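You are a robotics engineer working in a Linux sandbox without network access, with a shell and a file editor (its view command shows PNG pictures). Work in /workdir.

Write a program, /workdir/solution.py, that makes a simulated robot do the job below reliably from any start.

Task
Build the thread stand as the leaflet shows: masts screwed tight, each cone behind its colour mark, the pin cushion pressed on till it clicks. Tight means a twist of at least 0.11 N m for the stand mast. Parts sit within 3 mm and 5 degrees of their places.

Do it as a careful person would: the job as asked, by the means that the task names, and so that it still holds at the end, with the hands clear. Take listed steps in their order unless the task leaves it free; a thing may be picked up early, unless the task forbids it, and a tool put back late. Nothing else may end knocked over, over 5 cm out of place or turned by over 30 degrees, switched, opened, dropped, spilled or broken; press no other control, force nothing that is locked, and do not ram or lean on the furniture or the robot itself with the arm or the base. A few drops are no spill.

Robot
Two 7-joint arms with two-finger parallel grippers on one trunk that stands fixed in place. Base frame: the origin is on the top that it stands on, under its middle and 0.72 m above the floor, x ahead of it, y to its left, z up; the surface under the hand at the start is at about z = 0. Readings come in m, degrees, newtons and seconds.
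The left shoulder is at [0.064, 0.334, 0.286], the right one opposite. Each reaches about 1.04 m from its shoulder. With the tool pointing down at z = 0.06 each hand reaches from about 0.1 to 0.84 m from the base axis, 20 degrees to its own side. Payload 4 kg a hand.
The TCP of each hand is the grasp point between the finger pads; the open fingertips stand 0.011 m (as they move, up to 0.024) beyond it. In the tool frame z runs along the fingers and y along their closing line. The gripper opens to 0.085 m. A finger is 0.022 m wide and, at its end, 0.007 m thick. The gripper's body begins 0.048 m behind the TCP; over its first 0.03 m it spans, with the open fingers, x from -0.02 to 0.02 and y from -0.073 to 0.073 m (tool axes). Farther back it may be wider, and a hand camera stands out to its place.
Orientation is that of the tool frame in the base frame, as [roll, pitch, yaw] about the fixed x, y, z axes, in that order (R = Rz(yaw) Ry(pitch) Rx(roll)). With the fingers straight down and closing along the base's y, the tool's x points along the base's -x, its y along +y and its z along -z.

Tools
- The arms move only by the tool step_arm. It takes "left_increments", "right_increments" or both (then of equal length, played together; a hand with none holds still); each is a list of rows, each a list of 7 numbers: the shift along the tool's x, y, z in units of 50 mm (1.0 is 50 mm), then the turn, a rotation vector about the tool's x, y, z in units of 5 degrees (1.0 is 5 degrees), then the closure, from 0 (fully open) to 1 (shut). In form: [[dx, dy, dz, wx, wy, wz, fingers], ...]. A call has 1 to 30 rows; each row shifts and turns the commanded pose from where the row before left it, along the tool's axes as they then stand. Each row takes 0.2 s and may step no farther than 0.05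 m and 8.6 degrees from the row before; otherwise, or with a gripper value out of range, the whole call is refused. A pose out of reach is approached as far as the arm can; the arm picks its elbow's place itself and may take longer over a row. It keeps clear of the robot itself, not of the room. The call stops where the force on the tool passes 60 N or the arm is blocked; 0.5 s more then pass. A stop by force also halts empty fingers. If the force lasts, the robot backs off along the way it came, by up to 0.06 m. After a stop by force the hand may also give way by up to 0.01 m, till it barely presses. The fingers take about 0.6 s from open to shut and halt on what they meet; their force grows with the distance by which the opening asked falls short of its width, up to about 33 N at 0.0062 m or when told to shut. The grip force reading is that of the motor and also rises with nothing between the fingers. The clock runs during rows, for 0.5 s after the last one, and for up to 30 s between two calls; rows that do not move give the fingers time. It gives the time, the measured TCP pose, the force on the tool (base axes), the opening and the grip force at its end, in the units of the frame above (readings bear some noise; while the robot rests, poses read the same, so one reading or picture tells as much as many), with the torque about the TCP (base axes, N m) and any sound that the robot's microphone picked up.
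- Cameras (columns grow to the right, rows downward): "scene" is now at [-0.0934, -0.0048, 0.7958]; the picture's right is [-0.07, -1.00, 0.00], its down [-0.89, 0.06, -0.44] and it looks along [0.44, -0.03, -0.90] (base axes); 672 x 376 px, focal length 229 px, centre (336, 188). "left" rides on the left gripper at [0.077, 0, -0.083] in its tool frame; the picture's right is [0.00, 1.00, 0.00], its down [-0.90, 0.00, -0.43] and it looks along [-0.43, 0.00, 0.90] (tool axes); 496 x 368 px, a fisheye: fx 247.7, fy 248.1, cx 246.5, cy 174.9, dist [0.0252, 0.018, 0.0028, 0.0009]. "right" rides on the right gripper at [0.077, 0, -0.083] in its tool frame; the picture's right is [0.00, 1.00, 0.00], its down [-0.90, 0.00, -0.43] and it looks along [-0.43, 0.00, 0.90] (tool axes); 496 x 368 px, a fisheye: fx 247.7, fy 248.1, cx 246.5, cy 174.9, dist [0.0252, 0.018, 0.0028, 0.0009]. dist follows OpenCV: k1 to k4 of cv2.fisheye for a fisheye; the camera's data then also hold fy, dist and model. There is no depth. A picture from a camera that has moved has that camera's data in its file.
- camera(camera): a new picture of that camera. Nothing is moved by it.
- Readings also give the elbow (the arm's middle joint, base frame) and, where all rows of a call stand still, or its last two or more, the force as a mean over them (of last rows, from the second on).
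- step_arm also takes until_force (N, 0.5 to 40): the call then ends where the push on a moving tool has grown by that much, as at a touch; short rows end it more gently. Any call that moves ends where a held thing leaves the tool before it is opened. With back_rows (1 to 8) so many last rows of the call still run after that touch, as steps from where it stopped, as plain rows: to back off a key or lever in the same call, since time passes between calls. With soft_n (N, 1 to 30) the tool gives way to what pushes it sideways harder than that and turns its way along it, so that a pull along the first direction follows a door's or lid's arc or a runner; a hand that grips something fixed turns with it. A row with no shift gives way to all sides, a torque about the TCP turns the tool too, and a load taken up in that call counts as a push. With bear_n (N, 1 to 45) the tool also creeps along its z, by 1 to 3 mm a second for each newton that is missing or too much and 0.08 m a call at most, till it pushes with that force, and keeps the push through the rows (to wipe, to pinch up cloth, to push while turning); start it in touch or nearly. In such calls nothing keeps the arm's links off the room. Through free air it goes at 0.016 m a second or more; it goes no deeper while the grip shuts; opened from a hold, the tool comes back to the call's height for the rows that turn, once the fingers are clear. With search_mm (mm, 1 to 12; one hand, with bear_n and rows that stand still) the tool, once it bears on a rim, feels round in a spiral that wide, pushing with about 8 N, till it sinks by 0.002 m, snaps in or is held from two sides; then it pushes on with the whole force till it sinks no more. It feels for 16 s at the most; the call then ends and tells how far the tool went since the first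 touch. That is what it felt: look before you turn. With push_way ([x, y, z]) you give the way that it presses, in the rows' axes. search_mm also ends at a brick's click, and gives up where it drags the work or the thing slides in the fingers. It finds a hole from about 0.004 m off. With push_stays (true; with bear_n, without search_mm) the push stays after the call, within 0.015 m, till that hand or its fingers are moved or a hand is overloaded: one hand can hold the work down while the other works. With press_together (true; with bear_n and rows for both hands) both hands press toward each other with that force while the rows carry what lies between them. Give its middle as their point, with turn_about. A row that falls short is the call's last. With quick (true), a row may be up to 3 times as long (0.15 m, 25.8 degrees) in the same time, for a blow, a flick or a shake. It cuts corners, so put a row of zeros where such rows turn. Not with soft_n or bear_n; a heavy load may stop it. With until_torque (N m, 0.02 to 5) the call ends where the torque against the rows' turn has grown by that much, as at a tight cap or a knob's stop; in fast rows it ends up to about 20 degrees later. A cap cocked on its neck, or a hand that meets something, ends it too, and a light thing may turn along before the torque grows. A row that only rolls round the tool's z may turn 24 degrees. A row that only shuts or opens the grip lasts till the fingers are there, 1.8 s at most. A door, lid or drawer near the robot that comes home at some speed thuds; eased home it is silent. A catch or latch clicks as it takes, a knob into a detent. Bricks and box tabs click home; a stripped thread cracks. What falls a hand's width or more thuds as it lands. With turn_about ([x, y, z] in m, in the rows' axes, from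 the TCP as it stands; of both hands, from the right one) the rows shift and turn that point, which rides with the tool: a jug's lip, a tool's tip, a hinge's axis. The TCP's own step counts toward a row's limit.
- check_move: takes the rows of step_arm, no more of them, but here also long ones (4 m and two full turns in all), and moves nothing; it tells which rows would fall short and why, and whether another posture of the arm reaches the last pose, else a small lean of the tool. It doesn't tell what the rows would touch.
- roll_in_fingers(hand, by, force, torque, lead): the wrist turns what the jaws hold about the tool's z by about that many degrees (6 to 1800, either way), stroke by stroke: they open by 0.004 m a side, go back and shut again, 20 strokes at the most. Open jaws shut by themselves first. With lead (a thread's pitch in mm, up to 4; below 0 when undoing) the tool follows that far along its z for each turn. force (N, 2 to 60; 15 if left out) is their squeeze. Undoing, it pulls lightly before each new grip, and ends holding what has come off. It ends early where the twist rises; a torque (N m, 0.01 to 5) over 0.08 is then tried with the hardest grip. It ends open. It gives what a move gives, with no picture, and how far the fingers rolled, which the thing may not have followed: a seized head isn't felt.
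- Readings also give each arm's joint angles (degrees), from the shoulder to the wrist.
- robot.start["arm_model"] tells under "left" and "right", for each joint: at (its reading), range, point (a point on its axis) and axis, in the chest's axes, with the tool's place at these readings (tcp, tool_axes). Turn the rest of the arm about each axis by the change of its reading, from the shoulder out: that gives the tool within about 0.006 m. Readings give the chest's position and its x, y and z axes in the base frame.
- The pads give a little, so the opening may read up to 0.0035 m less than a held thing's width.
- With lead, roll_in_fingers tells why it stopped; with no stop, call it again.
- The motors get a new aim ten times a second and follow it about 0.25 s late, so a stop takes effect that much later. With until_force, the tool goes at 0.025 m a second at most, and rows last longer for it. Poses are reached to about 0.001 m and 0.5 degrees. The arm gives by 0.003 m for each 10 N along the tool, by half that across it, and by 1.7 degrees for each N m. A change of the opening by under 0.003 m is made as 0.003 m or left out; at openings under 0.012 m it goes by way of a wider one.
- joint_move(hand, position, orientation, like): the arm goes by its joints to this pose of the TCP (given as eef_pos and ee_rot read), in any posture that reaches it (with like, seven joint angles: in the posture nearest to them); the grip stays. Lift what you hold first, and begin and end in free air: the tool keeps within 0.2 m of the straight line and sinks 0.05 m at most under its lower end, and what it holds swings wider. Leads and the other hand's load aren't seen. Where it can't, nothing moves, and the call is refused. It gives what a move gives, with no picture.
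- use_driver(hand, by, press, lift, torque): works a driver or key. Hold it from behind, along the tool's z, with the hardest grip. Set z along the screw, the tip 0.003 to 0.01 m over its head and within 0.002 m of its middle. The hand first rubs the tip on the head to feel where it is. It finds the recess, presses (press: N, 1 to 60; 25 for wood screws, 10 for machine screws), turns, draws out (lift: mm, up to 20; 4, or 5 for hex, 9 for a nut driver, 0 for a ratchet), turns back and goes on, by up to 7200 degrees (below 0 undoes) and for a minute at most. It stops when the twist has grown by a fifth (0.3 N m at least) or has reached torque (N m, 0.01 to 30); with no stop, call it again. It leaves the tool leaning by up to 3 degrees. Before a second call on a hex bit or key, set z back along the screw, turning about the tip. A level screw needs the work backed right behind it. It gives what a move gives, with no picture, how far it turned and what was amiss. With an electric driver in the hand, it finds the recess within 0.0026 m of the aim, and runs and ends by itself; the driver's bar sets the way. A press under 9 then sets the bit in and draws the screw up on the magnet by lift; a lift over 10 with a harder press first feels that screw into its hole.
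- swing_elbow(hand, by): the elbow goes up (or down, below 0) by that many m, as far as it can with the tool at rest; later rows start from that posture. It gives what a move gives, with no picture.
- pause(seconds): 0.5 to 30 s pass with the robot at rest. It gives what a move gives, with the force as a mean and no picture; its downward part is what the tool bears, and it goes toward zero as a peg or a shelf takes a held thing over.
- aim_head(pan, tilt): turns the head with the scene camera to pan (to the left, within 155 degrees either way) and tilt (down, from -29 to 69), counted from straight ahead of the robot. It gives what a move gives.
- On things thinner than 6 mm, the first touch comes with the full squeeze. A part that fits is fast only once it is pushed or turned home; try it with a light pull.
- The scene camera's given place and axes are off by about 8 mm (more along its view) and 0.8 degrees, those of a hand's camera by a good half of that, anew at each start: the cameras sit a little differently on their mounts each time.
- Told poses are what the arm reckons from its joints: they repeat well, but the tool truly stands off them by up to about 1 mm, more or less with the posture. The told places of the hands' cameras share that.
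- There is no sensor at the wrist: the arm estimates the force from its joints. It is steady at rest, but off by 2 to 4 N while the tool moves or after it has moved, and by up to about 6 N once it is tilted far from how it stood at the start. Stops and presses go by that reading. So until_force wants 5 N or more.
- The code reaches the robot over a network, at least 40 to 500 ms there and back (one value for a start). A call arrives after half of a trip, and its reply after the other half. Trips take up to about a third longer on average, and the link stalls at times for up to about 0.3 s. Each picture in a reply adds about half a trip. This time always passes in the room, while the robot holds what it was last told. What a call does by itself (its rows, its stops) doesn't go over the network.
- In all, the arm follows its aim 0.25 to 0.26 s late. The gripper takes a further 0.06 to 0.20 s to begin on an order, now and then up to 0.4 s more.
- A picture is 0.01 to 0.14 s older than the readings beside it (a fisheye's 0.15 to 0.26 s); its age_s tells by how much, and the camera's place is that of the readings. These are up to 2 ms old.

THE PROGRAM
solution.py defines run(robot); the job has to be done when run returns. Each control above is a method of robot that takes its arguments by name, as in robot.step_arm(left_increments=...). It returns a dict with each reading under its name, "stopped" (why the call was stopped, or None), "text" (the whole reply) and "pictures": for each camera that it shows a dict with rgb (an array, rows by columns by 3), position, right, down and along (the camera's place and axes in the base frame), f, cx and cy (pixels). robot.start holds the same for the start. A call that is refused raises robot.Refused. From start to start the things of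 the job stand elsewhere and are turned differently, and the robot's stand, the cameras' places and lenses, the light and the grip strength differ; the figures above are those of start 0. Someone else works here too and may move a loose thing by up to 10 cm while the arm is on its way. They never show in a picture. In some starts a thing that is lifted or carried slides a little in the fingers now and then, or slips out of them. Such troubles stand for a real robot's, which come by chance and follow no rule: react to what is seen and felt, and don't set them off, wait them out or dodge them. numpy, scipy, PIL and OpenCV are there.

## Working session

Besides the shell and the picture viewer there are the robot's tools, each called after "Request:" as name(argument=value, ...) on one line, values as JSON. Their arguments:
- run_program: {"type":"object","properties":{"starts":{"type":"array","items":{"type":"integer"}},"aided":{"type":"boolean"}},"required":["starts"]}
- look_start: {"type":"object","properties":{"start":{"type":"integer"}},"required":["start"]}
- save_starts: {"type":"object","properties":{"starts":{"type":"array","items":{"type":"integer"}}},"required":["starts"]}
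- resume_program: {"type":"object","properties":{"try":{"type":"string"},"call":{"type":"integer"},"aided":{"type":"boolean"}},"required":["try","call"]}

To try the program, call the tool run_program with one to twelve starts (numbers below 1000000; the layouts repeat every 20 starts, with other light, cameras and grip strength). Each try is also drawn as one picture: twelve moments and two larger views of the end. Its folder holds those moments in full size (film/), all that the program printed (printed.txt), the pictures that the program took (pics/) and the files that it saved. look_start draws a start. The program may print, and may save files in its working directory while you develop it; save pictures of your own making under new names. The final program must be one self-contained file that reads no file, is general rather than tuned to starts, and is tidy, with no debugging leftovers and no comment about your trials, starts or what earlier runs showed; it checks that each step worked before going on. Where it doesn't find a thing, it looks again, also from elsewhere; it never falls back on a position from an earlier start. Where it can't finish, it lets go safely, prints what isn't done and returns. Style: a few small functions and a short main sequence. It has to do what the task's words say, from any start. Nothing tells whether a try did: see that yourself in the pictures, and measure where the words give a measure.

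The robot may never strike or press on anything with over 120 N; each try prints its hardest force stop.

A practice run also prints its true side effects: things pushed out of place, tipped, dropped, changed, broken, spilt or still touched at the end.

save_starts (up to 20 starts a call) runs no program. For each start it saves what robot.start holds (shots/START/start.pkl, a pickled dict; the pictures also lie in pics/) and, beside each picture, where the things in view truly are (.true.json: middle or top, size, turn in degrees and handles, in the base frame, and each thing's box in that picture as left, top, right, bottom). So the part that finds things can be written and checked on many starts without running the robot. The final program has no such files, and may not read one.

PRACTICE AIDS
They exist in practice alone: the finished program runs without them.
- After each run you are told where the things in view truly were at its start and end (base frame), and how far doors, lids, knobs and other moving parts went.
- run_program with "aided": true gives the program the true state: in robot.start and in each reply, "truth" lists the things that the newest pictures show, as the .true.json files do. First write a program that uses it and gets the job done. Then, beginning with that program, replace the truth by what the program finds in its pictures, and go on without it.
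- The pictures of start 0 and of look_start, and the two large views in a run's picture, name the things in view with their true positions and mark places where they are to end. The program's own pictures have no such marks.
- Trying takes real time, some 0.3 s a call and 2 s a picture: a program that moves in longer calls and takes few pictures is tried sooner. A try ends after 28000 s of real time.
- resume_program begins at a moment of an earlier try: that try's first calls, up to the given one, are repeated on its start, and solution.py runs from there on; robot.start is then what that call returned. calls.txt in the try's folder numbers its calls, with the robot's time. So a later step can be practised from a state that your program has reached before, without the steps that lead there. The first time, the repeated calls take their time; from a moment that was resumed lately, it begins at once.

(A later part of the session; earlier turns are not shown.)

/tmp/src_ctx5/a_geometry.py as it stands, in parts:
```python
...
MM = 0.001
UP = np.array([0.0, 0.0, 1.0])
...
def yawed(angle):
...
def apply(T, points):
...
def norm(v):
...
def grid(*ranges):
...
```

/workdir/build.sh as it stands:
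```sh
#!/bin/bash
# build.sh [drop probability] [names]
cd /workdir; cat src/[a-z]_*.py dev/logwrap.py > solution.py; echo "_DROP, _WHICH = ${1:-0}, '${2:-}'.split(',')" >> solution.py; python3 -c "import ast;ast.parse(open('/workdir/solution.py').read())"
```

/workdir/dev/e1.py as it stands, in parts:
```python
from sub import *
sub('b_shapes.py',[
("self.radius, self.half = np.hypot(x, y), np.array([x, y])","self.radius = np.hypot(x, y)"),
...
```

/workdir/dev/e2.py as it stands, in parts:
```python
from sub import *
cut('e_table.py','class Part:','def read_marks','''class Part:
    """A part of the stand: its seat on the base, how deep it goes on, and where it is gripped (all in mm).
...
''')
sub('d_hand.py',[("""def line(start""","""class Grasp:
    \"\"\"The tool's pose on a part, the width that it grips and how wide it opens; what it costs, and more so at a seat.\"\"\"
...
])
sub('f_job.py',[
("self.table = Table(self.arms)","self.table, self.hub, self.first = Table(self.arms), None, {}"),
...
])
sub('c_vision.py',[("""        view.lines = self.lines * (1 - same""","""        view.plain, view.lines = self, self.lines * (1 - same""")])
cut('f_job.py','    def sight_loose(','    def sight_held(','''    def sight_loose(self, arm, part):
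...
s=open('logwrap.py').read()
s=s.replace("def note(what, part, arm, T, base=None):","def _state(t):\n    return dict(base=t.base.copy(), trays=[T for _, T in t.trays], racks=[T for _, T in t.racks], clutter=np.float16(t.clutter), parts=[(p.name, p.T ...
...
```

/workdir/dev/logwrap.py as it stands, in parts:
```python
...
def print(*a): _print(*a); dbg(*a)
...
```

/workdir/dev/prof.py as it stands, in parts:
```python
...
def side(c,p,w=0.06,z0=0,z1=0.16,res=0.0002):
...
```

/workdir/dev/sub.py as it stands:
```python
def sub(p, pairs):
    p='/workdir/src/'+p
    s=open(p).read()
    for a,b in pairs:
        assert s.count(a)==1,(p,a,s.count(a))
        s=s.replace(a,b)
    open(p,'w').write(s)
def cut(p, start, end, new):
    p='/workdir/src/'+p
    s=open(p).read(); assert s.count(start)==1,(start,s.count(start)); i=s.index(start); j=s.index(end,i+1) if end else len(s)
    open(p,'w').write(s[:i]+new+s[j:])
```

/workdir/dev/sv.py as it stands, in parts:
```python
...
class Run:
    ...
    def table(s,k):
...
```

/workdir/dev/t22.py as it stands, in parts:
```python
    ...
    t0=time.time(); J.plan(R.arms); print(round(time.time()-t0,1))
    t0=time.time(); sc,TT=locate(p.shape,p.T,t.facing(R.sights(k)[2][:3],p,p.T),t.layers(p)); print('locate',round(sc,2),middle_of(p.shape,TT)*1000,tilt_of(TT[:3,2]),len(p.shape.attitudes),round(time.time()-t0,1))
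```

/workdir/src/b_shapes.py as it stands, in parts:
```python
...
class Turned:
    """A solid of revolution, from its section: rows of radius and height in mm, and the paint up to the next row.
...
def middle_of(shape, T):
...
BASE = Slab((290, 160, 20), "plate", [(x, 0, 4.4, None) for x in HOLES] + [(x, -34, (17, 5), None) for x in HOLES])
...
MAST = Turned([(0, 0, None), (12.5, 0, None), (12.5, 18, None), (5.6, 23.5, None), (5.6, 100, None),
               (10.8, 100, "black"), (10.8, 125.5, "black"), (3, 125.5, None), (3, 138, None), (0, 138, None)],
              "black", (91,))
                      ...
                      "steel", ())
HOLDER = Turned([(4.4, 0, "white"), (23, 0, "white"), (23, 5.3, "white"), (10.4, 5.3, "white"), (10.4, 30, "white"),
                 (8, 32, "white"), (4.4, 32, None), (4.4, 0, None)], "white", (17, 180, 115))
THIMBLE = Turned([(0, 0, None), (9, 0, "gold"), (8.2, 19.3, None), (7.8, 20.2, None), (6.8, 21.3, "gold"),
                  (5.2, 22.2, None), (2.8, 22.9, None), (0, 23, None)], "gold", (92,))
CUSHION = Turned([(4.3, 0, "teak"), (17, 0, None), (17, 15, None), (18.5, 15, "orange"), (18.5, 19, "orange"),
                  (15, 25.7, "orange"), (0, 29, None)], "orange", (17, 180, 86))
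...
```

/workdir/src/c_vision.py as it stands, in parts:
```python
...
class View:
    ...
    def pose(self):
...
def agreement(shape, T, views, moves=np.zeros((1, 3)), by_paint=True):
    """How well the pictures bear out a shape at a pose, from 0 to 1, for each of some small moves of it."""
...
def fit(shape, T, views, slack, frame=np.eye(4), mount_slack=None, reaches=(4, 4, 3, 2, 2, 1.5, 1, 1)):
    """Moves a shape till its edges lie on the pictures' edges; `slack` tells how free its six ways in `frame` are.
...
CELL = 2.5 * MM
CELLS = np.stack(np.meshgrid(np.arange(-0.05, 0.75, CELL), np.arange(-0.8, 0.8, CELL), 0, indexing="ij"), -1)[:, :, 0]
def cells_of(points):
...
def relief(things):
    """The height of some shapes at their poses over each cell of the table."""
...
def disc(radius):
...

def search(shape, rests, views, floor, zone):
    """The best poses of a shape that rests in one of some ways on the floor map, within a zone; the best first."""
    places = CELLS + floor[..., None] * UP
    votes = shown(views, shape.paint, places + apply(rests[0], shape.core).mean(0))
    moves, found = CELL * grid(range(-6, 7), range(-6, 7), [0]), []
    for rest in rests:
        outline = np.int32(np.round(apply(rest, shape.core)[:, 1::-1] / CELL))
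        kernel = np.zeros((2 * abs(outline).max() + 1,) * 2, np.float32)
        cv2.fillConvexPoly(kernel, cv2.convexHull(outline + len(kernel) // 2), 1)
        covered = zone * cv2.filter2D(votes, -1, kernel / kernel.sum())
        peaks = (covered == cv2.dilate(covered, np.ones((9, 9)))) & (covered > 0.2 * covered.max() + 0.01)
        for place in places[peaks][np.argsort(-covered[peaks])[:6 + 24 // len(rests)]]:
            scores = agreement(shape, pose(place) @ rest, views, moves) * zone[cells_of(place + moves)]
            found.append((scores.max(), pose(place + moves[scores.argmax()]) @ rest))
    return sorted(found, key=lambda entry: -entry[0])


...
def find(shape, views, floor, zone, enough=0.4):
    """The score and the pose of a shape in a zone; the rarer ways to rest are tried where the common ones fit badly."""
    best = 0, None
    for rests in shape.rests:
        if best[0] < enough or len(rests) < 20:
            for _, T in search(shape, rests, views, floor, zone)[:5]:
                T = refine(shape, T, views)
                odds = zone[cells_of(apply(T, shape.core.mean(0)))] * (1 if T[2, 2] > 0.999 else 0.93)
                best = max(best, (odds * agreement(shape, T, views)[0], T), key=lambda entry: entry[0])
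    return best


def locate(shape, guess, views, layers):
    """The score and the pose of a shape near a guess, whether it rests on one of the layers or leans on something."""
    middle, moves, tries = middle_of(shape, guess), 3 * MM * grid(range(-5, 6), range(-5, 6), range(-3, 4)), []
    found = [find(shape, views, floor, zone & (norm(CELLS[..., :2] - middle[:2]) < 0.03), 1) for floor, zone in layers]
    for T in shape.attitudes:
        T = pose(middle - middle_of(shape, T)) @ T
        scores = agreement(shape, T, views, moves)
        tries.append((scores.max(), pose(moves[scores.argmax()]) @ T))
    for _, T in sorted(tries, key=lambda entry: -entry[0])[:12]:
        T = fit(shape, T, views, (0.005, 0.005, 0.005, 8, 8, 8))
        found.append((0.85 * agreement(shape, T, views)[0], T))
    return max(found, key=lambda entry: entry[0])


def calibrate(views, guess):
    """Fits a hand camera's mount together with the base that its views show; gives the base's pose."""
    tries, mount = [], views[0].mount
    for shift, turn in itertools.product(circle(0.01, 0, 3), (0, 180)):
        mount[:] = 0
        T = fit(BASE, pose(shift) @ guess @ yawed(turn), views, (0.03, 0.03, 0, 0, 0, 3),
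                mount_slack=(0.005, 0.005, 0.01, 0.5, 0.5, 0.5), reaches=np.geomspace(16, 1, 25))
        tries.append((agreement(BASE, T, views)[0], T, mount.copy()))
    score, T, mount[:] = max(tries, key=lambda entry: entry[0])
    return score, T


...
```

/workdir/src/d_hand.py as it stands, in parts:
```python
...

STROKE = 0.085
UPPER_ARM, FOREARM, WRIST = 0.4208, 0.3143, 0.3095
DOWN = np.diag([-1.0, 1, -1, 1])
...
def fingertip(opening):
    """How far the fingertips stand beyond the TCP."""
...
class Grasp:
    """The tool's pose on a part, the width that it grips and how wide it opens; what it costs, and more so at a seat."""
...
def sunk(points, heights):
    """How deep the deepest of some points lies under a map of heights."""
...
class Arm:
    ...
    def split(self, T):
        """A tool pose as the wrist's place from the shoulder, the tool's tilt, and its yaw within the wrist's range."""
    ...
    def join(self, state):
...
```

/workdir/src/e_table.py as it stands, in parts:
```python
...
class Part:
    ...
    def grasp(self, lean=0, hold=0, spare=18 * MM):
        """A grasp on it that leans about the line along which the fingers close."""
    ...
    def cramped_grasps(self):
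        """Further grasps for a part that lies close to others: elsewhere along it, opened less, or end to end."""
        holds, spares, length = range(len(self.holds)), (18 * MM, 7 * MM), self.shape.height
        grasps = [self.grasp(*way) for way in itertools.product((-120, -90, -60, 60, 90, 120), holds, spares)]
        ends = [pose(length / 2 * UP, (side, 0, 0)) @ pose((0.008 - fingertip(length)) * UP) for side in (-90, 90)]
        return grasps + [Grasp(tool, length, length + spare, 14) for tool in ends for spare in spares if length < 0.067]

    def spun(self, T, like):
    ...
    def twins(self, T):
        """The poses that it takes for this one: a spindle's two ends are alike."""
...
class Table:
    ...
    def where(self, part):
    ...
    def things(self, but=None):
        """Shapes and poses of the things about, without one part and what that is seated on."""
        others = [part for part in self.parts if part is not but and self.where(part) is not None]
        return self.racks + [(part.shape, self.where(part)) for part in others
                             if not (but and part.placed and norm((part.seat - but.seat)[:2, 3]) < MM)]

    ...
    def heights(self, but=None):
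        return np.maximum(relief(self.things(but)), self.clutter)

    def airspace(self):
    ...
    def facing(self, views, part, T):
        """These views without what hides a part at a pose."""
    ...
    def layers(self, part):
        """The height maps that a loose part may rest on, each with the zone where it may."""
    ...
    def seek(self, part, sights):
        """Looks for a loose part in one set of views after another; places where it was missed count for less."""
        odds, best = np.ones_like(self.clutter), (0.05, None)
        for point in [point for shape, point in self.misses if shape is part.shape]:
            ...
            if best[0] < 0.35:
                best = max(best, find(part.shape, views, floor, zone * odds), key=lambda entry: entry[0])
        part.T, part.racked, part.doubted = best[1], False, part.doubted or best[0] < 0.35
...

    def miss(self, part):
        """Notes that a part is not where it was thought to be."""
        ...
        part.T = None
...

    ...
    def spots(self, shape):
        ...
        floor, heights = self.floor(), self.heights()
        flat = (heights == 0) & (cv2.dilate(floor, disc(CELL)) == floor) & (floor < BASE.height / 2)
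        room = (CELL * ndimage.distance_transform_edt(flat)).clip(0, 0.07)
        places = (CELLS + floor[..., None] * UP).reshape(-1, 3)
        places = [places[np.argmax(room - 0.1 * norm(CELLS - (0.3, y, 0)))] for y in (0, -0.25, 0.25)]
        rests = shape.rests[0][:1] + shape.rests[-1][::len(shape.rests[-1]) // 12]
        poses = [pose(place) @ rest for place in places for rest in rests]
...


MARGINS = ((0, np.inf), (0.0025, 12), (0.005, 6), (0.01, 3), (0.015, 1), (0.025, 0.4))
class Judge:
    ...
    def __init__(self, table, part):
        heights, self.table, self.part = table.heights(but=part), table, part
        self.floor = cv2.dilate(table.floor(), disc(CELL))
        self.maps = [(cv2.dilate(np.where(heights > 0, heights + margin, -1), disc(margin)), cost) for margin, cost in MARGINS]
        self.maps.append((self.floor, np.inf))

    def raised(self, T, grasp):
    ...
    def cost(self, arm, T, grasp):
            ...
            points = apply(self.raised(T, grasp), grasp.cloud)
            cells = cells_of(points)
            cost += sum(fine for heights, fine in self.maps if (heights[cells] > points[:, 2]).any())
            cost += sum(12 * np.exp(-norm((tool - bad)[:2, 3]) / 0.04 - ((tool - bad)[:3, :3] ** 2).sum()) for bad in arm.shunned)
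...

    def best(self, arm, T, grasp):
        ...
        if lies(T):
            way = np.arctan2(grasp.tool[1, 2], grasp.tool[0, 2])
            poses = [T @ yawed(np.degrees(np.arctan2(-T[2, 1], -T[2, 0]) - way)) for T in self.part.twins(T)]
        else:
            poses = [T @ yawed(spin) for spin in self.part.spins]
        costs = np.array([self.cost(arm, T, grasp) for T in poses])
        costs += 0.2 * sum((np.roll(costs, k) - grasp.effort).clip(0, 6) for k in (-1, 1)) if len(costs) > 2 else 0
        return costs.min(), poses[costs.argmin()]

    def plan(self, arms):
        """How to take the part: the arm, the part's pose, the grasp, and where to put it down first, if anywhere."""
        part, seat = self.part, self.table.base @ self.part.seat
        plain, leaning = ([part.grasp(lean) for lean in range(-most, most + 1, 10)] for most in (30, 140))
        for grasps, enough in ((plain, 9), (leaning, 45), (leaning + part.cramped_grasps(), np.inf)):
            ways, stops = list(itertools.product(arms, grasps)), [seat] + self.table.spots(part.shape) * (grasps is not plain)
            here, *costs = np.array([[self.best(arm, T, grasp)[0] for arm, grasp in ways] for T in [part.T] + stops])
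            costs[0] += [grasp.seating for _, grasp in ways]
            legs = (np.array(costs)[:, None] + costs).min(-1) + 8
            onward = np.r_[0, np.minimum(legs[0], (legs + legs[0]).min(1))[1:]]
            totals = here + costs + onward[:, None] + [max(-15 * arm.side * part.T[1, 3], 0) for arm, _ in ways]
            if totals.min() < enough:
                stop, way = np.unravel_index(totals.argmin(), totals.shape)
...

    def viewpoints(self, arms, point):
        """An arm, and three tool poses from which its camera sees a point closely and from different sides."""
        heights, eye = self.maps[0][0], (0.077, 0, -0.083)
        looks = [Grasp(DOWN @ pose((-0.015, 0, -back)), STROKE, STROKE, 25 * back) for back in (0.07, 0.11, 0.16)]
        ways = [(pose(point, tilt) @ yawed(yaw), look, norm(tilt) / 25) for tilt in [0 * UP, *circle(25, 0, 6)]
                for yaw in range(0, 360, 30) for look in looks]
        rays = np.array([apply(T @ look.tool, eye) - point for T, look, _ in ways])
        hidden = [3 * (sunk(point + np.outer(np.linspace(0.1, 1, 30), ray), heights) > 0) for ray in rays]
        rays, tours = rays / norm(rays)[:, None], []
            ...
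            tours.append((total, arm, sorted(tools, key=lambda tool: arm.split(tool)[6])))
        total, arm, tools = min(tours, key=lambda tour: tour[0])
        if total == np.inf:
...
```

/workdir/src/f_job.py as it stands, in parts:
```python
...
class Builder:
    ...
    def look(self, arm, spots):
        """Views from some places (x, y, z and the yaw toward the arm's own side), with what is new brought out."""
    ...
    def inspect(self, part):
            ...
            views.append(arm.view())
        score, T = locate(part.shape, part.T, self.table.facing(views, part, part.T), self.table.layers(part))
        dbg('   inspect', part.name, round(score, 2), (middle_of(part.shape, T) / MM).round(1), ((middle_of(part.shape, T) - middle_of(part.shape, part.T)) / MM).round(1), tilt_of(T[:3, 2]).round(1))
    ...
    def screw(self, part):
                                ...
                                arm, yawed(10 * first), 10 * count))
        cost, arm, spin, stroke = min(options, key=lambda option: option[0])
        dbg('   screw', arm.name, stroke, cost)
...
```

```bash
cd /workdir/dev && cat > e3.py <<'E'
from sub import *
cut('c_vision.py','def locate(','def calibrate(','''def leanings(shape, middle, views):
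    """The likeliest poses of a shape near a point, however it is tilted."""
    moves, tries = 3 * MM * grid(range(-5, 6), range(-5, 6), range(-3, 4)), []
    for T in shape.attitudes:
        T = pose(middle - middle_of(shape, T)) @ T
        scores = agreement(shape, T, views, moves)
        tries.append((scores.max(), pose(moves[scores.argmax()]) @ T))
    return [fit(shape, T, views, (0.005, 0.005, 0.005, 8, 8, 8)) for _, T in sorted(tries, key=score_of)[-12:]]


''')
sub('c_vision.py',[("""def search(shape""","""def score_of(entry):
    return entry[0]


def search(shape"""),("return sorted(found, key=lambda entry: -entry[0])","return sorted(found, key=score_of, reverse=True)"),
("[0], T), key=lambda entry: entry[0])","[0], T), key=score_of)"),("max(tries, key=lambda entry: entry[0])","max(tries, key=score_of)")])
sub('b_shapes.py',[("""HOLDER = Turned""","""PEG = Turned([(0, 0, None), (6, 0, None), (6, 15, None), (0, 15, None)], "steel", ())
HOLDER = Turned""")])
sub('e_table.py',[
("""        ends = [pose(length / 2 * UP, (side, 0, 0)) @ pose((0.008 - fingertip(length)) * UP) for side in (-90, 90)]
        return grasps + [Grasp(tool, length, length + spare, 14) for tool in ends for spare in spares if length < 0.067]
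""","""        for side, spare in itertools.product((-90, 90) * (length < 0.8 * STROKE), spares):
            tool = pose(length / 2 * UP, (side, 0, 0)) @ pose((0.008 - fingertip(length)) * UP)
            grasps.append(Grasp(tool, length, length + spare, 14))
        return grasps
"""),
("""without one part and what that is seated on.\"\"\"""","""without one part and the others on its seat.\"\"\""""),
("if not (but and part.placed and norm(","if not (but and but.placed and part.placed and norm("),
("""        return np.maximum(relief(self.things(but)), self.clutter)
""","""        pegs = [(PEG, self.base @ part.seat) for part in self.parts if part.shape in (MAST, THIMBLE, CUSHION)]
        return np.maximum(relief(self.things(but) + pegs), self.clutter)
"""),
("zone * odds), key=lambda entry: entry[0])","zone * odds), key=score_of)"),
("""    def miss(self, part):""","""    def locate(self, part, views):
        \"\"\"The score and the pose of a loose part in close views, whether it rests flat or leans on something.\"\"\"
        shape, middle, views = part.shape, middle_of(part.shape, part.T), self.facing(views, part, part.T)
        near = norm(CELLS[..., :2] - middle[:2]) < 0.03
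        found = [find(shape, views, floor, zone & near, 1) for floor, zone in self.layers(part)]
        floor, tops = cv2.erode(self.floor(), disc(CELL)), cv2.dilate(np.maximum(self.floor(), self.heights(part)), disc(CELL))
        for T in leanings(shape, middle, views):
            amiss = max(sunk(apply(T, shape.points), floor), -sunk(apply(T, shape.points), tops), 0)
            found.append((0.85 * agreement(shape, T, views)[0] / (1 + (amiss / 0.008) ** 2), T))
        return max(found, key=score_of)

    def miss(self, part):"""),
("""        \"\"\"Poses in which a shape can be put down, upright or lying: in the middle of the table and to either side.\"\"\"""",
"""        \"\"\"Poses in which a shape can be put down, upright or lying, at free places all over the table.\"\"\""""),
("""(floor < BASE.height / 2)
        room = (CELL * ndimage.distance_transform_edt(flat)).clip(0, 0.07)
        places = (CELLS + floor[..., None] * UP).reshape(-1, 3)
        places = [places[np.argmax(room - 0.1 * norm(CELLS - (0.3, y, 0)))] for y in (0, -0.25, 0.25)]
""","""(floor < BASE.height / 2)
        room = np.minimum(ndimage.distance_transform_edt(flat) * 2, ndimage.distance_transform_edt(heights == 0)) * CELL
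        places = (CELLS + floor[..., None] * UP).reshape(-1, 3)
        places = [places[np.argmax(room.clip(0, 0.08) - 0.3 * norm(CELLS - aim))] for aim in grid((0.25, 0.42), (-0.24, -0.08, 0.08, 0.24), [0])]
"""),
("""        heights, self.table, self.part = table.heights(but=part), table, part
        self.floor = cv2.dilate(table.floor(), disc(CELL))
        self.maps = [(cv2.dilate(np.where(heights > 0, heights + margin, -1), disc(margin)), cost) for margin, cost in MARGINS]
        self.maps.append((self.floor, np.inf))
""","""        self.table, self.part, self.seat = table, part, table.base @ part.seat
        self.floor, self.heights = cv2.dilate(table.floor(), disc(CELL)), table.heights(but=part)
        self.maps = [[(cv2.dilate(np.where(heights > 0, heights + margin, -1), disc(margin)), cost) for margin, cost in MARGINS]
                     + [(self.floor, np.inf)]
                     for heights in (self.heights, self.heights * (norm(CELLS[..., :2] - self.seat[:2, 3]) > 0.026))]
"""),
("""            cells = cells_of(points)
            cost += sum(fine for heights, fine in self.maps if""","""            cells, maps = cells_of(points), self.maps[int(norm((T - self.seat)[:2, 3]) < 5 * MM)]
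            cost += sum(fine for heights, fine in maps if"""),
("""            poses = [T @ yawed(np.degrees(np.arctan2(-T[2, 1], -T[2, 0]) - way)) for T in self.part.twins(T)]
        else:
            poses = [T @ yawed(spin) for spin in self.part.spins]
        costs = np.array([self.cost(arm, T, grasp) for T in poses])
        costs += 0.2 * sum((np.roll(costs, k) - grasp.effort).clip(0, 6) for k in (-1, 1)) if len(costs) > 2 else 0
""","""            poses = [T @ yawed(np.degrees(np.arctan2(-T[2, 1], -T[2, 0]) - way) + roll)
                     for T in self.part.twins(T) for roll in (0, -20, 20)]
        else:
            poses = [T @ yawed(spin) for spin in self.part.spins]
        costs = np.array([self.cost(arm, T, grasp) for T in poses])
        costs += 0.2 * sum((np.roll(costs, k) - grasp.effort).clip(0, 6) for k in (-1, 1)) * (len(costs) > 6)
"""),
("part, seat = self.part, self.table.base @ self.part.seat\n","part = self.part\n"),
("[seat] + self.table.spots","[self.seat] + self.table.spots"),
("""            costs[0] += [grasp.seating for _, grasp in ways]
            legs = (np.array(costs)[:, None] + costs).min(-1) + 8
            onward = np.r_[0, np.minimum(legs[0], (legs + legs[0]).min(1))[1:]]
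            totals = here + costs + onward[:, None] + [max(-15 * arm.side * part.T[1, 3], 0) for arm, _ in ways]
""","""            places, sides = np.array(stops)[:, :3, 3], np.array([arm.side for arm, _ in ways])
            costs = costs + np.vstack([[grasp.seating for _, grasp in ways], np.outer(-15 * places[1:, 1], sides).clip(0)])
            legs = (costs[:, None] + costs).min(-1) + 10 * norm(places[:, None] - places) + 8
            onward = np.r_[0, (np.minimum(legs[0], (legs + legs[0]).min(1)) + 10 * norm(places - part.T[:3, 3]))[1:]]
            totals = here + costs + onward[:, None] + (-15 * part.T[1, 3] * sides).clip(0)
"""),
("""        heights, eye = self.maps[0][0], (0.077, 0, -0.083)
""",""),
("apply(T @ look.tool, eye)","apply(T @ look.tool, EYE)"),("ray), heights) > 0)","ray), self.heights) > 0)"),
("min(tours, key=lambda tour: tour[0])","min(tours, key=score_of)"),
])
sub('d_hand.py',[("STROKE = 0.085\n","STROKE, EYE = 0.085, (0.077, 0, -0.083)\n")])
sub('f_job.py',[("locate(part.shape, part.T, self.table.facing(views, part, part.T), self.table.layers(part))","self.table.locate(part, views)"),
("min(options, key=lambda option: option[0])","min(options, key=score_of)")])
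E
python3 e3.py; sed -i 's/sc,TT=locate(p.shape,p.T,t.facing(R.sights(k)\[2\]\[:3\],p,p.T),t.layers(p))/sc,TT=t.locate(p,R.sights(k)[2][:3])/; s/print(d,p.name,arm.name,.*round(time.time()-t0,1))/print(d,p.name,arm.name,np.unique([(T[:3,3]*100).round() for T in t.spots(p.shape) if not lies(T)],axis=0).tolist())/' t22.py; OMP_NUM_THREADS=1 python3 t22.py
```

```text
017_start20 thimble right [[20.0, 33.0, 0.0], [21.0, -1.0, 0.0], [25.0, -8.0, 0.0], [41.0, -7.0, 0.0], [41.0, -2.0, 0.0], [45.0, -22.0, 0.0], [53.0, 24.0, 0.0]]Traceback (most recent call last):
  File "/workdir/dev/t22.py", line 6, in <module>
    t0=time.time(); J.plan(R.arms); print(round(time.time()-t0,1))
                    ~~~~~~^^^^^^^^
  File "<string>", line 942, in plan
  File "<string>", line 724, in cramped_grasps
TypeError: can't multiply sequence by non-int of type 'numpy.bool'
```

```bash
cd /workdir/dev && python3 -c "
from sub import *
sub('e_table.py',[('(-90, 90) * (length < 0.8 * STROKE)','(-90, 90) if length < 0.8 * STROKE else ()')])"; OMP_NUM_THREADS=1 python3 t22.py | cut -c1-200
```

```text
017_start20 thimble right [[20.0, 33.0, 0.0], [21.0, -1.0, 0.0], [25.0, -8.0, 0.0], [41.0, -7.0, 0.0], [41.0, -2.0, 0.0], [45.0, -22.0, 0.0], [53.0, 24.0, 0.0]]
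   plan left 0 stop 51 79.2 19.5 14.4 [0.19 0.   0.01] [35. 85.  0.] w 0.023 0.041
40.2
locate 0.29 [ 260.84 -426.18   16.61] [-62.68  67.35   0.  ] 372 4.0
017_start3 spindle left [[11.0, 20.0, 0.0], [22.0, 2.0, 0.0], [23.0, 3.0, 0.0], [31.0, -21.0, 0.0], [41.0, -21.0, 0.0], [41.0, 3.0, 0.0], [43.0, -6.0, 0.0], [53.0, 23.0, 0.0]]
   plan right 40 stop 79 30.5 13.4 4.8 [0.41 0.04 0.  ] [0. 0. 0.] w 0.008 0.026000000000000002
20.6
locate 0.39 [299.83 -61.81  23.97] [88.48 16.49  0.  ] 583 5.3
017_start3 spindle right [[11.0, 20.0, 0.0], [20.0, 2.0, 0.0], [20.0, 4.0, 0.0], [31.0, -21.0, 0.0], [41.0, -21.0, 0.0], [41.0, 3.0, 0.0], [43.0, -6.0, 0.0], [53.0, 23.0, 0.0]]
   plan right 60 stop 79 32.8 7.5 9.0 [0.41 0.04 0.  ] [0. 0. 0.] w 0.008 0.026000000000000002
20.0
locate 0.37 [291.2   37.73   4.06] [ 89.15 -12.37   0.  ] 583 5.3
017_start6 mast left [[25.0, -17.0, 0.0], [29.0, 8.0, 0.0], [31.0, 8.0, 0.0], [31.0, 9.0, 0.0], [42.0, -24.0, 1.0], [52.0, 27.0, 0.0]]
   plan left -90 stop 26 35.0 10.8 9.6 [0.52 0.27 0.  ] [0. 0. 0.] w 0.022 0.04
8.3
locate 0.27 [392.49  63.45  20.48] [-97.73  24.43   0.  ] 1030 17.3
```

```bash
cd /workdir && ./build.sh 1 mast,spindle,thimble,cushion,cone && python3 dev/names.py; cat > dev/sum.py <<'E'
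"""one line per attempt; -t: only those with trouble or recovery"""
import sys,re
only='-t' in sys.argv
for d in [a for a in sys.argv[1:] if a!='-t']:
    print('#####',d); lines=['']; name=''
    for l in open('/workdir/runs/'+d+'/dev.txt'):
        l=l.rstrip(); w=l.split()
        if l.startswith('   #') or not w or w[0] in('option','align','base','still','stroke'): continue
        l=re.sub(r'\s+',' ',l).replace('[ ','[').replace(' ]',']').replace('. ',' ').replace('.]',']')
        g=re.findall(r'\[([^\]]*)\]',l); r=lambda s:','.join('%d'%round(float(x)) for x in s.split()); sc=re.search(r' (\d\.\d+|0|1) ',l+' ')
        if w[0]=='==': lines.append(l[3:].replace('cone holder','holder')+':'); continue
        elif w[0]=='plan': a=' <%s%s%s %d%s>'%(w[1][0],w[2],(' lie' if g[1]!='0 0 0' else ' up') if w[4]!='0' else '',float(w[5]),' w%d+%d'%(1000*float(w[-2]),1000*(float(w[-1])-float(w[-2]))+.5) if w[4]!='0' else '')
        elif w[0]=='sharpen': a=' S'+sc.group(1)[1:]+('['+r(g[0])+']' if max(abs(float(x)) for x in g[0].split())>3 else '')
        elif w[0]=='inspect': a=' N%s[%s|%s]'%(sc.group(1)[1:],r(g[0]),r(g[2])[:-2])
        elif w[0] in('insert','groped','put'): a=' '+w[0][0].upper()+r(re.search(r'short (\S+)',l).group(1))
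        elif w[0]=='check': a=' C'+sc.group(1)[1:]
        elif w[0]=='screw': a=' screw %s%s'%(w[1][0],w[2])
        elif w[0]=='press': a='!' if 'snap' in l else ''
        elif w[0]=='found': a=' '+sc.group(1)[1:] if len(lines)==1 else ' F:%s %s[%s]'%(w[2 if w[2][0].isalpha() else 1][:4],sc.group(1)[1:],r(' '.join(str(1000*float(x)) for x in g[0].split())) if g else '')
        elif w[0]=='calibrated': a=' cal'+w[2][1:]
        elif 'slipped' in l: a=' SLIP'
        else: a=' **'+l.replace('Trouble: ','')[:70]+'**'
        lines[-1]+=a
    for l in lines:
        if not only or re.search(r'\*\*|SLIP| N\.| N0|G-?\d|I-?\d+ I|^ cal',l): print(l)
E
```

```text
unused []
never read ['call']
```

Request:
run_program(starts=[7,8], aided=true)

```text
start 7: the program ran to its end; ended at 7843 s after 2733 calls; force stops 0; side effects: none; picture: runs/018_start7/film.png
truly, at the start (base frame, m): thread stand base middle [0.235, -0.031, 0.018], turned -113.0 degrees; spindle middle [0.22, 0.345, 0.038], turned 90.0 degrees; cone holder middle [0.167, 0.257, 0.022], turned 125.0 degrees; twist cone middle [0.355, -0.39, 0.041], turned 90.0 degrees; spindle middle [0.29, 0.345, 0.038], turned 90.0 degrees; cone holder middle [0.265, 0.243, 0.024], turned 17.0 degrees; twist cone middle [0.434, -0.298, 0.041], turned 69.0 degrees; spindle middle [0.36, 0.345, 0.038], turned 90.0 degrees; cone holder middle [0.388, 0.268, 0.024], turned 154.0 degrees; twist cone middle [0.435, -0.39, 0.041], turned 90.0 degrees; spindle middle [0.43, 0.345, 0.038], turned 90.0 degrees; cone holder middle [0.47, 0.256, 0.024], turned 23.0 degrees; twist cone middle [0.363, -0.306, 0.041], turned -146.0 degrees; thread guide bar middle [0.325, 0.187, 0.019], turned 0.0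 degrees; thimble middle [0.268, -0.395, 0.02], turned 104.0 degrees; stand mast middle [0.435, -0.245, 0.077], turned 90.0 degrees
truly, at the end (base frame, m): thread stand base middle [0.235, -0.031, 0.018], turned -113.0 degrees; spindle middle [0.246, 0.229, 0.012], turned -125.0 degrees; cone holder middle [0.383, -0.128, 0.014], turned -87.0 degrees; twist cone middle [0.324, 0.275, 0.026], turned -89.0 degrees; spindle middle [0.273, 0.228, 0.017], turned 100.0 degrees; cone holder middle [0.276, 0.068, 0.036], turned -93.0 degrees; twist cone middle [0.249, 0.003, 0.058], turned -30.0 degrees; cone holder middle [0.249, 0.002, 0.036], turned 108.0 degrees; twist cone middle [0.219, -0.067, 0.053], turned 139.0 degrees; cone holder middle [0.365, 0.116, 0.016], turned -81.0 degrees; twist cone middle [0.194, -0.129, 0.053], turned 121.0 degrees; thread guide bar middle [0.294, -0.05, 0.118], turned -112.0 degrees; thimble middle [0.154, -0.075, 0.032], turned 139.0 degrees; stand mast middle [0.337, 0.057, 0.089], turned -146.0 degrees; stand mast middle [0.404, -0.157, 0.012], turned -96.0 degrees; pin cushion middle [0.209, 0.058, 0.035], turned -2.0 degrees
Trouble: the mast has slipped out of the fingers
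Trouble: the mast has slipped out of the fingers
Trouble: the mast is not where it was seen
Trouble: the mast is not where it was seen
Trouble: the mast is not where it was seen
GAVE UP mast
Trouble: the spindle has slipped out of the fingers
Trouble: the spindle is not where it was seen
Trouble: the spindle has slipped out of the fingers
Trouble: the fingers missed the spindle
GAVE UP spindle
Trouble: the spindle has slipped out of the fingers
Trouble: the fingers missed the spindle
Trouble: no hand has room over the spindle
Trouble: no hand has room over the spindle
GAVE UP spindle
Trouble: the spindle has slipped out of the fingers
Trouble: the spindle has slipped out of the fingers
Trouble: the cone holder has slipped out of the fingers
Trouble: the cone holder has slipped out of the fingers
Trouble: the cone holder has slipped out of the fingers
Trouble: the cone holder is not where it was seen
Trouble: the cone holder is not where it was seen
Trouble: the cone holder is not where it was seen
GAVE UP cone holder
Trouble: the cone holder has slipped out of the fingers
Trouble: the cone holder is not where it was seen
Trouble: the cone holder is not where it was seen
Trouble: the cone holder is not where it was seen
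GAVE UP cone holder
Trouble: the thimble has slipped out of the fingers
Trouble: the pin cushion has slipped out of the fingers
Trouble: the blue cone has slipped out of the fingers
Trouble: the blue cone is not where it was seen
Trouble: the blue cone is not where it was seen
Trouble: the blue cone is not where it was seen
GAVE UP blue cone
Trouble: the red cone has slipped out of the fingers
Trouble: the cream cone has slipped out of the fingers
Trouble: the green cone has slipped out of the fingers
Trouble: the green cone is not where it was seen
Trouble: the fingers met something at the green cone
Trouble: the guide bar does not sit in its place
Trouble: the guide bar is not where it was seen
Trouble: the guide bar is not where it was seen
Trouble: the guide bar is not where it was seen
GAVE UP guide bar
The thread stand is built.

start 8: the program ran to its end; ended at 8634 s after 3253 calls; force stops 4, the hardest at 87 N; side effects: none; picture: runs/018_start8/film.png
truly, at the start (base frame, m): thread stand base middle [0.285, -0.025, 0.018], turned -82.0 degrees; spindle middle [0.22, 0.345, 0.038], turned 90.0 degrees; cone holder middle [0.212, 0.272, 0.024], turned 90.0 degrees; twist cone middle [0.355, -0.39, 0.041], turned 90.0 degrees; spindle middle [0.29, 0.345, 0.038], turned 90.0 degrees; cone holder middle [0.295, 0.254, 0.024], turned 34.0 degrees; twist cone middle [0.435, -0.315, 0.041], turned 90.0 degrees; spindle middle [0.36, 0.345, 0.038], turned 90.0 degrees; cone holder middle [0.385, 0.303, 0.024], turned -91.0 degrees; twist cone middle [0.435, -0.39, 0.041], turned 90.0 degrees; spindle middle [0.43, 0.345, 0.038], turned 90.0 degrees; cone holder middle [0.482, 0.244, 0.023], turned 69.0 degrees; twist cone middle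 [0.355, -0.315, 0.041], turned 90.0 degrees; thread guide bar middle [0.325, 0.187, 0.019], turned 0.0 degrees; thimble middle [0.204, -0.235, 0.02], turned 139.0 degrees; stand mast middle [0.435, -0.245, 0.077], turned 90.0 degrees
truly, at the end (base frame, m): thread stand base middle [0.285, -0.025, 0.018], turned -82.0 degrees; cone holder middle [0.291, -0.059, 0.036], turned 8.0 degrees; twist cone middle [0.27, 0.083, 0.058], turned 121.0 degrees; cone holder middle [0.27, 0.082, 0.036], turned -22.0 degrees; twist cone middle [0.287, 0.006, 0.057], turned 129.0 degrees; spindle middle [0.117, -0.043, 0.004], turned 72.0 degrees; cone holder middle [0.253, -0.248, 0.024], turned -87.0 degrees; twist cone middle [0.29, -0.059, 0.058], turned 127.0 degrees; spindle middle [0.45, -0.075, 0.004], turned -111.0 degrees; cone holder middle [0.3, 0.269, 0.022], turned -16.0 degrees; twist cone middle [0.299, -0.131, 0.053], turned 145.0 degrees; thread guide bar middle [0.343, -0.018, 0.148], turned 98.0 degrees; thimble middle [0.238, -0.104, 0.032], turned 67.0 degrees; stand mast middle [0.328, 0.102, 0.089], turned 132.0 degrees; stand mast middle [0.361, -0.136, 0.089], turned 83.0 degrees; pin cushion middle [0.239, -0.196, 0.02], turned 100.0 degrees
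s missed the spindle
Trouble: the fingers met something at the spindle
GAVE UP spindle
Trouble: the cone holder has slipped out of the fingers
Trouble: the cone holder has slipped out of the fingers
Trouble: the cone holder has slipped out of the fingers
Trouble: the cone holder has slipped out of the fingers
Trouble: the fingers met something at the cone holder
Trouble: the fingers met something at the cone holder
Trouble: the cone holder is not where it was seen
GAVE UP cone holder
Trouble: the thimble has slipped out of the fingers
Trouble: the pin cushion has slipped out of the fingers
Trouble: the pin cushion is not where it was seen
Trouble: the pin cushion is not where it was seen
Trouble: the pin cushion is not where it was seen
GAVE UP pin cushion
Trouble: the blue cone has slipped out of the fingers
Trouble: the blue cone does not sit in its place
Trouble: the right arm was stopped: stopped in row 3 (right hand): the force on the tool passed its limit at 68 N (the readings are from after the stop); the commanded pose is now the measured one
Trouble: the left arm was stopped: stopped in row 4 (left hand): the force on the tool passed its limit at 87 N (the readings are from after the stop); the commanded pose is now the measured one
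Trouble: the spindle has slipped out of the fingers
Trouble: the spindle is not where it was seen
Trouble: no hand has room over the spindle
GAVE UP spindle
Trouble: the left arm was stopped: stopped in row 3 (left hand): the force on the tool passed its limit at 74 N (the readings are from after the stop); the commanded pose is now the measured one
Trouble: the right arm was stopped: stopped in row 3 (right hand): the force on the tool passed its limit at 74 N (the readings are from after the stop); the commanded pose is now the measured one
GAVE UP cone holder
Trouble: no hand has room over the cone holder
Trouble: no hand has room over the cone holder
Trouble: no hand has room over the cone holder
GAVE UP cone holder
Trouble: the blue cone is not where it was seen
Trouble: the red cone has slipped out of the fingers
Trouble: the red cone has slipped out of the fingers
Trouble: the red cone does not sit in its place
Trouble: the red cone does not sit in its place
GAVE UP red cone
Trouble: the cream cone has slipped out of the fingers
Trouble: the cream cone has slipped out of the fingers
Trouble: the green cone has slipped out of the fingers
Trouble: the green cone is not where it was seen
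The thread stand is built.
```

```bash
cd /workdir && python3 dev/sum.py 018_start7 018_start8
```

```text
##### 018_start7
 cal.74 cal.73 .6 .54 .51 .48 .46 .58 .46 .46 .52 .59 .46 .44 .53
mast: <r0 0> S.56 SLIP F:mast .28[420,-19,12]
mast: N.34[420,-19,12|38,83] <r-110 lie 46 w22+18> P0 N.32[364,-86,12|67,-61] <l-50 up 21 w22+18> P0 <l0 0> S.59 I1 C.54 screw l120 C.63 C.29
mast: <r-10 0> S.65 SLIP F:mast .26[261,-98,29]
mast: N.23[260,-98,26|-65,-48] **the mast is not where it was seen** F:mast .13[264,-97,32]
mast: N.23[261,-98,24|-65,-48] **the mast is not where it was seen** F:mast .14[94,-810,12]
mast: N.05[25,-802,9|12,86] **the mast is not where it was seen** **GAVE UP mast**
spindle: <l-20 4> S.43 SLIP F:mast .13[90,-771,12] F:spin .29[246,-75,24]
spindle: N.24[255,-72,24|81,38] **the spindle is not where it was seen** F:mast .13[91,-770,12] F:spin .28[273,-114,23]
spindle: N.33[269,-116,24|-72,-54] <r-50 up 25 w8+18> SLIP F:mast .22[312,-80,29] F:spin .33[320,-45,24]
spindle: N.31[319,-47,20|82,-35] <l70 up 38 w8+18> **the fingers missed the spindle** **GAVE UP spindle**
spindle: <l-10 1> S.64 SLIP F:hold .37[267,255,25] F:spin .31[246,226,12] F:spin .26[293,-65,24]
spindle: N.3[309,-80,21|47,100] <l60 up 61 w8+18> P-10 <r0 1> S.28[10,0,0] **the fingers missed the spindle** F:mast .29[406,-173,12] F:spin .22[-7,409,4]
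spindle: **no hand has room over the spindle**
spindle: **no hand has room over the spindle** **GAVE UP spindle**
spindle: <l-10 1> S.61 SLIP F:spin .57[334,269,38]
spindle: N.6[335,269,38|0,0] <l-10 0> S.65 I0 C.63
spindle: <l-10 1> S.65 SLIP F:spin .3[344,108,3]
spindle: N.37[338,108,14|-108,31] <l90 lie 48 w8+18> P0 N.43[407,-76,4|-64,64] <l-30 18> I2 C.62
holder: <l-20 4> S.56 SLIP F:hold .31[293,213,32]
holder: N.33[294,214,32|-25,0] <l-20 6> S.41 I0 C.65
holder: <l-10 1> S.73 SLIP F:hold .45[365,230,24]
holder: N.38[365,230,24|0,0] <l-10 4> S.69 I0 C.56
holder: <r-20 6> S.69 SLIP F:hold .35[201,135,14]
holder: N.4[200,133,14|-68,96] <l90 lie 66 w46+18> P-1 N.23[409,-80,14|77,-88] **the cone holder is not where it was seen** F:hold .2[410,-80,16]
holder: N.21[409,-80,15|75,-87] **the cone holder is not where it was seen** F:hold .26[604,213,16]
holder: N.03[589,198,24|-102,5] **the cone holder is not where it was seen** **GAVE UP cone holder**
holder: <l-10 1> S.71 SLIP F:hold .42[364,115,17] F:hold .14[576,199,16]
holder: N.04[560,197,14|-120,4] **the cone holder is not where it was seen** F:hold .12[410,-80,16]
holder: N.21[409,-80,15|75,-87] **the cone holder is not where it was seen** F:hold .26[612,-288,16]
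holder: N.02[595,-271,24|121,-6] **the cone holder is not where it was seen** **GAVE UP cone holder**
thimble: <r-10 5> S.83 SLIP F:hold .1[603,214,17] F:thim .36[279,-287,20]
thimble: N.35[279,-288,20|0,0] <l0 9> S.77 I0 C.82
pin cushion: <r-20 3> S.71 SLIP F:cush .49[223,-91,35]
pin cushion: N.39[222,-91,34|0,0] <r-10 2> S.65 I1 C.63! C.75
blue cone: <r-10 2> S.74 SLIP F:cone .25[320,10,40]
blue cone: N.33[320,10,38|-88,34] <l-120 lie 50 w38+18> P0 N.25[322,274,27|22,-91] **the blue cone is not where it was seen** F:cone .16[328,278,31]
blue cone: N.22[323,274,27|20,-92] **the blue cone is not where it was seen** F:cone .2[65,-785,20]
blue cone: N.06[55,-803,20|94,-4] **the blue cone is not where it was seen** **GAVE UP blue cone**
red cone: <r0 3> S.66 SLIP F:cone .15[323,274,27] F:cone .44[402,-246,42]
red cone: N.51[400,-247,41|0,0] <r-10 2> S.66 I0 C.74
cream cone: <r-10 0> S.61 SLIP F:cone .35[327,-123,20]
cream cone: N.31[328,-123,19|-74,58] <l-50 up 26 w38+18> P0 <l0 1> S.72 I-4 C.43
green cone: <r-10 1> S.67 SLIP F:cone .27[366,-206,25] F:mast .33[404,-163,12]
green cone: N.25[366,-207,26|11,94] **the green cone is not where it was seen** F:cone .16[366,-206,28]
green cone: N.25[366,-207,26|11,93] <l100 lie 50 w38+18> P13 N.31[404,-60,19|45,-82] <l-40 up 24 w38+18> **the fingers met something at the green cone**
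green cone: N.32[404,-61,19|44,-83] <l60 up 35 w38+18> P2 <r-20 2> S.7 I-5 C.36
guide bar: <l-20 2> S.66 I-4 C.23 **the guide bar does not sit in its place** F:bar .12[328,250,19]
guide bar: N.04[328,247,19|0,0] **the guide bar is not where it was seen** F:bar .08[291,239,11]
guide bar: N.03[318,250,19|0,0] **the guide bar is not where it was seen** F:bar .11[346,158,11]
guide bar: N.05[349,161,7|11,0] **the guide bar is not where it was seen** **GAVE UP guide bar** F:bar .07[329,203,19] **The thread stand is built.**
##### 018_start8
 cal.77 cal.76 .49 .43 .42 .39 .3 .54 .57 .46 .54 .51 .47 .4 .4
mast: <r0 0> S.6 SLIP F:mast .35[337,65,89]
mast: N.41[337,65,89|0,0] <l0 0> S.49 I1 C.48 screw l120 C.64 C.53
mast: <r0 0> S.66 SLIP F:cone .5[353,-337,42] F:mast .24[396,-244,16]
mast: N.37[396,-243,18|85,16] <r-120 lie 53 w22+18> P1 N.28[151,-12,12|88,22] <l50 up 24 w22+18> P-1 <r0 0> S.58 I1 C.63 screw r120 C.5 C.56
spindle: <l-20 3> S.37 SLIP F:spin .33[275,104,24]
spindle: N.31[276,103,24|-89,-13] <r60 up 38 w8+18> P-1 <l-30 5> S.55 I0 C.43
spindle: <l-10 1> S.61 SLIP F:spin .35[275,39,24]
spindle: N.24[278,35,24|90,7] **the spindle is not where it was seen** F:spin .27[-41,-430,4]
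spindle: N.04[-57,-413,15|2,-50] **the spindle is not where it was seen** F:spin .36[-30,407,4]
spindle: **no hand has room over the spindle** **GAVE UP spindle**
spindle: <l-10 1> S.48 SLIP F:spin .3[-38,397,4]
spindle: **no hand has room over the spindle** F:spin .23[-31,-458,4]
spindle: **no hand has room over the spindle**
spindle: **no hand has room over the spindle** **GAVE UP spindle**
spindle: <l-20 2> S.52 SLIP F:spin .4[393,251,12]
spindle: N.4[393,251,12|-75,50] <l-130 lie 55 w8+18> P4 N.31[376,-233,12|23,87] <l-40 up 27 w8+18> **the fingers met something at the spindle**
spindle: N.41[375,-235,12|-26,-86] <l50 up 38 w8+18> **the fingers missed the spindle**
spindle: N.34[383,-234,12|-26,-86] <l-40 up 42 w8+18> **the fingers met something at the spindle** **GAVE UP spindle**
holder: <l-20 2> S.7[0,10,0] SLIP F:hold .41[289,232,26]
holder: N.26[288,232,24|0,0] <l-20 6> S.61 I8 I8 G6 C.31
holder: <l-10 2> S.61 SLIP F:hold .4[307,66,42]
holder: N.36[307,66,42|2,17] <l-10 14> S.59 I5 C.27
holder: <l-20 3> S.65 SLIP F:hold .39[218,238,25]
holder: N.37[218,238,25|0,0] <l-20 4> S.65 I0 C.54
holder: N.28[482,244,23|0,21] <l-20 5> S.56 SLIP F:hold .25[388,39,16]
holder: N.37[388,38,15|-31,-112] <r-110 lie 74 w21+18> P0 N.28[206,265,23|27,114] <r90 lie 76 w21+18> **the fingers met something at the cone holder**
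holder: N.26[205,266,22|23,115] <r-100 lie 78 w21+18> **the fingers met something at the cone holder**
holder: N.28[202,264,22|10,117] <l90 lie 78 w46+18> P0 N.2[300,269,22|52,-105] **the cone holder is not where it was seen** **GAVE UP cone holder**
thimble: <l0 4> S.81[8,7,0] SLIP F:hold .16[300,268,22] F:thim .49[224,-163,32]
thimble: N.37[225,-163,32|0,0] <r-10 1> S.8 I0 C.84
pin cushion: <r-10 5> S.69[5,4,0] SLIP F:cush .38[238,-198,19]
pin cushion: N.21[239,-196,20|-20,0] **the pin cushion is not where it was seen** F:cush .23[238,-198,20]
pin cushion: N.22[239,-196,20|-21,0] **the pin cushion is not where it was seen** F:cush .27[376,-325,17]
pin cushion: N.15[361,-332,17|8,-14] **the pin cushion is not where it was seen** **GAVE UP pin cushion**
blue cone: <r-10 4> S.73[2,4,0] SLIP F:cone .24[401,-171,20] F:cush .16[352,-312,22]
blue cone: N.28[402,-171,18|-90,29] <r120 lie 60 w43+18> P-1 N.28[254,-257,27|-89,-30] <r-50 up 27 w38+18> P2 <r-10 1> S.73[-3,-3,0] I31 I31 G6 C.1 **the blue cone does not sit in its place** F:hold .11[285,-2,36]
holder: N.44[283,3,43|11,10] <r10 11> S.64 **the right arm was stopped: stopped in row 3 (right hand): the force on** P-3 F:hold .16[609,213,18] F:spin .3[366,283,12]
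spindle: N.41[367,283,12|-45,-78] <r-60 up 44 w8+18> P0 <l-20 6> S.61 **the left arm was stopped: stopped in row 4 (left hand): the force on t** SLIP F:spin .32[8,-533,4] F:spin .29[298,76,24] F:spin .29[-43,-540,4]
spindle: N.04[6,-548,1|27,-87] **the spindle is not where it was seen** F:spin .34[-27,405,4] F:spin .32[120,-40,4]
spindle: **no hand has room over the spindle** **GAVE UP spindle**
holder: N.34[442,263,24|0,0] <l0 8> S.66 **the left arm was stopped: stopped in row 3 (left hand): the force on t** P-4 F:hold .13[-8,388,16]
holder: N.39[250,-247,24|0,0] <r-20 13> S.7 **the right arm was stopped: stopped in row 3 (right hand): the force on** **GAVE UP cone holder** P-4
holder: **no hand has room over the cone holder** F:hold .15[-10,405,16] F:spin .26[272,28,24]
holder: **no hand has room over the cone holder**
holder: **no hand has room over the cone holder** **GAVE UP cone holder**
blue cone: N.31[271,83,58|1,0] <l10 8> S.23[-4,-8,0] **the blue cone is not where it was seen** F:cone .24[274,77,59]
blue cone: N.27[270,82,60|1,-1] <l10 7> S.37 I-1 C.66
red cone: <r0 2> S.73[5,3,0] SLIP F:cone .31[423,-185,22]
red cone: N.39[423,-185,22|-89,47] <l120 lie 65 w43+18> P-2 N.33[144,-136,19|1,94] <l-50 up 29 w38+18> SLIP
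red cone: N.31[153,-133,19|-1,94] <l-50 up 30 w38+18> P2 <l-10 2> S.72 I2 C.12 **the red cone does not sit in its place** F:cone .48[284,2,56]
red cone: N.35[283,2,58|11,8] <r0 2> S.73 I5 C.03 **the red cone does not sit in its place** **GAVE UP red cone**
cream cone: <r-10 2> S.58 SLIP F:cone .4[287,5,56] F:cone .41[394,-301,41]
cream cone: N.41[395,-301,42|0,0] <r0 4> S.62 SLIP F:cone .41[394,-300,41]
cream cone: N.42[394,-300,42|0,0] <r0 4> S.62 I0 C.65
green cone: <r-20 6> S.71[7,5,0] SLIP F:cone .29[374,-319,28] F:cush .17[304,254,23] F:spin .4[449,-76,4]
green cone: N.27[376,-321,27|93,-12] <r-50 up 27 w38+18> P15 <r10 4> S.24[6,11,0] **the green cone is not where it was seen** F:cone .25[416,-237,45]
green cone: N.31[414,-236,46|-12,-15] <r-10 3> S.66 I-4 C.53
guide bar: <l-30 10> S.64 I6 I6 G1 C.71 **The thread stand is built.**
```

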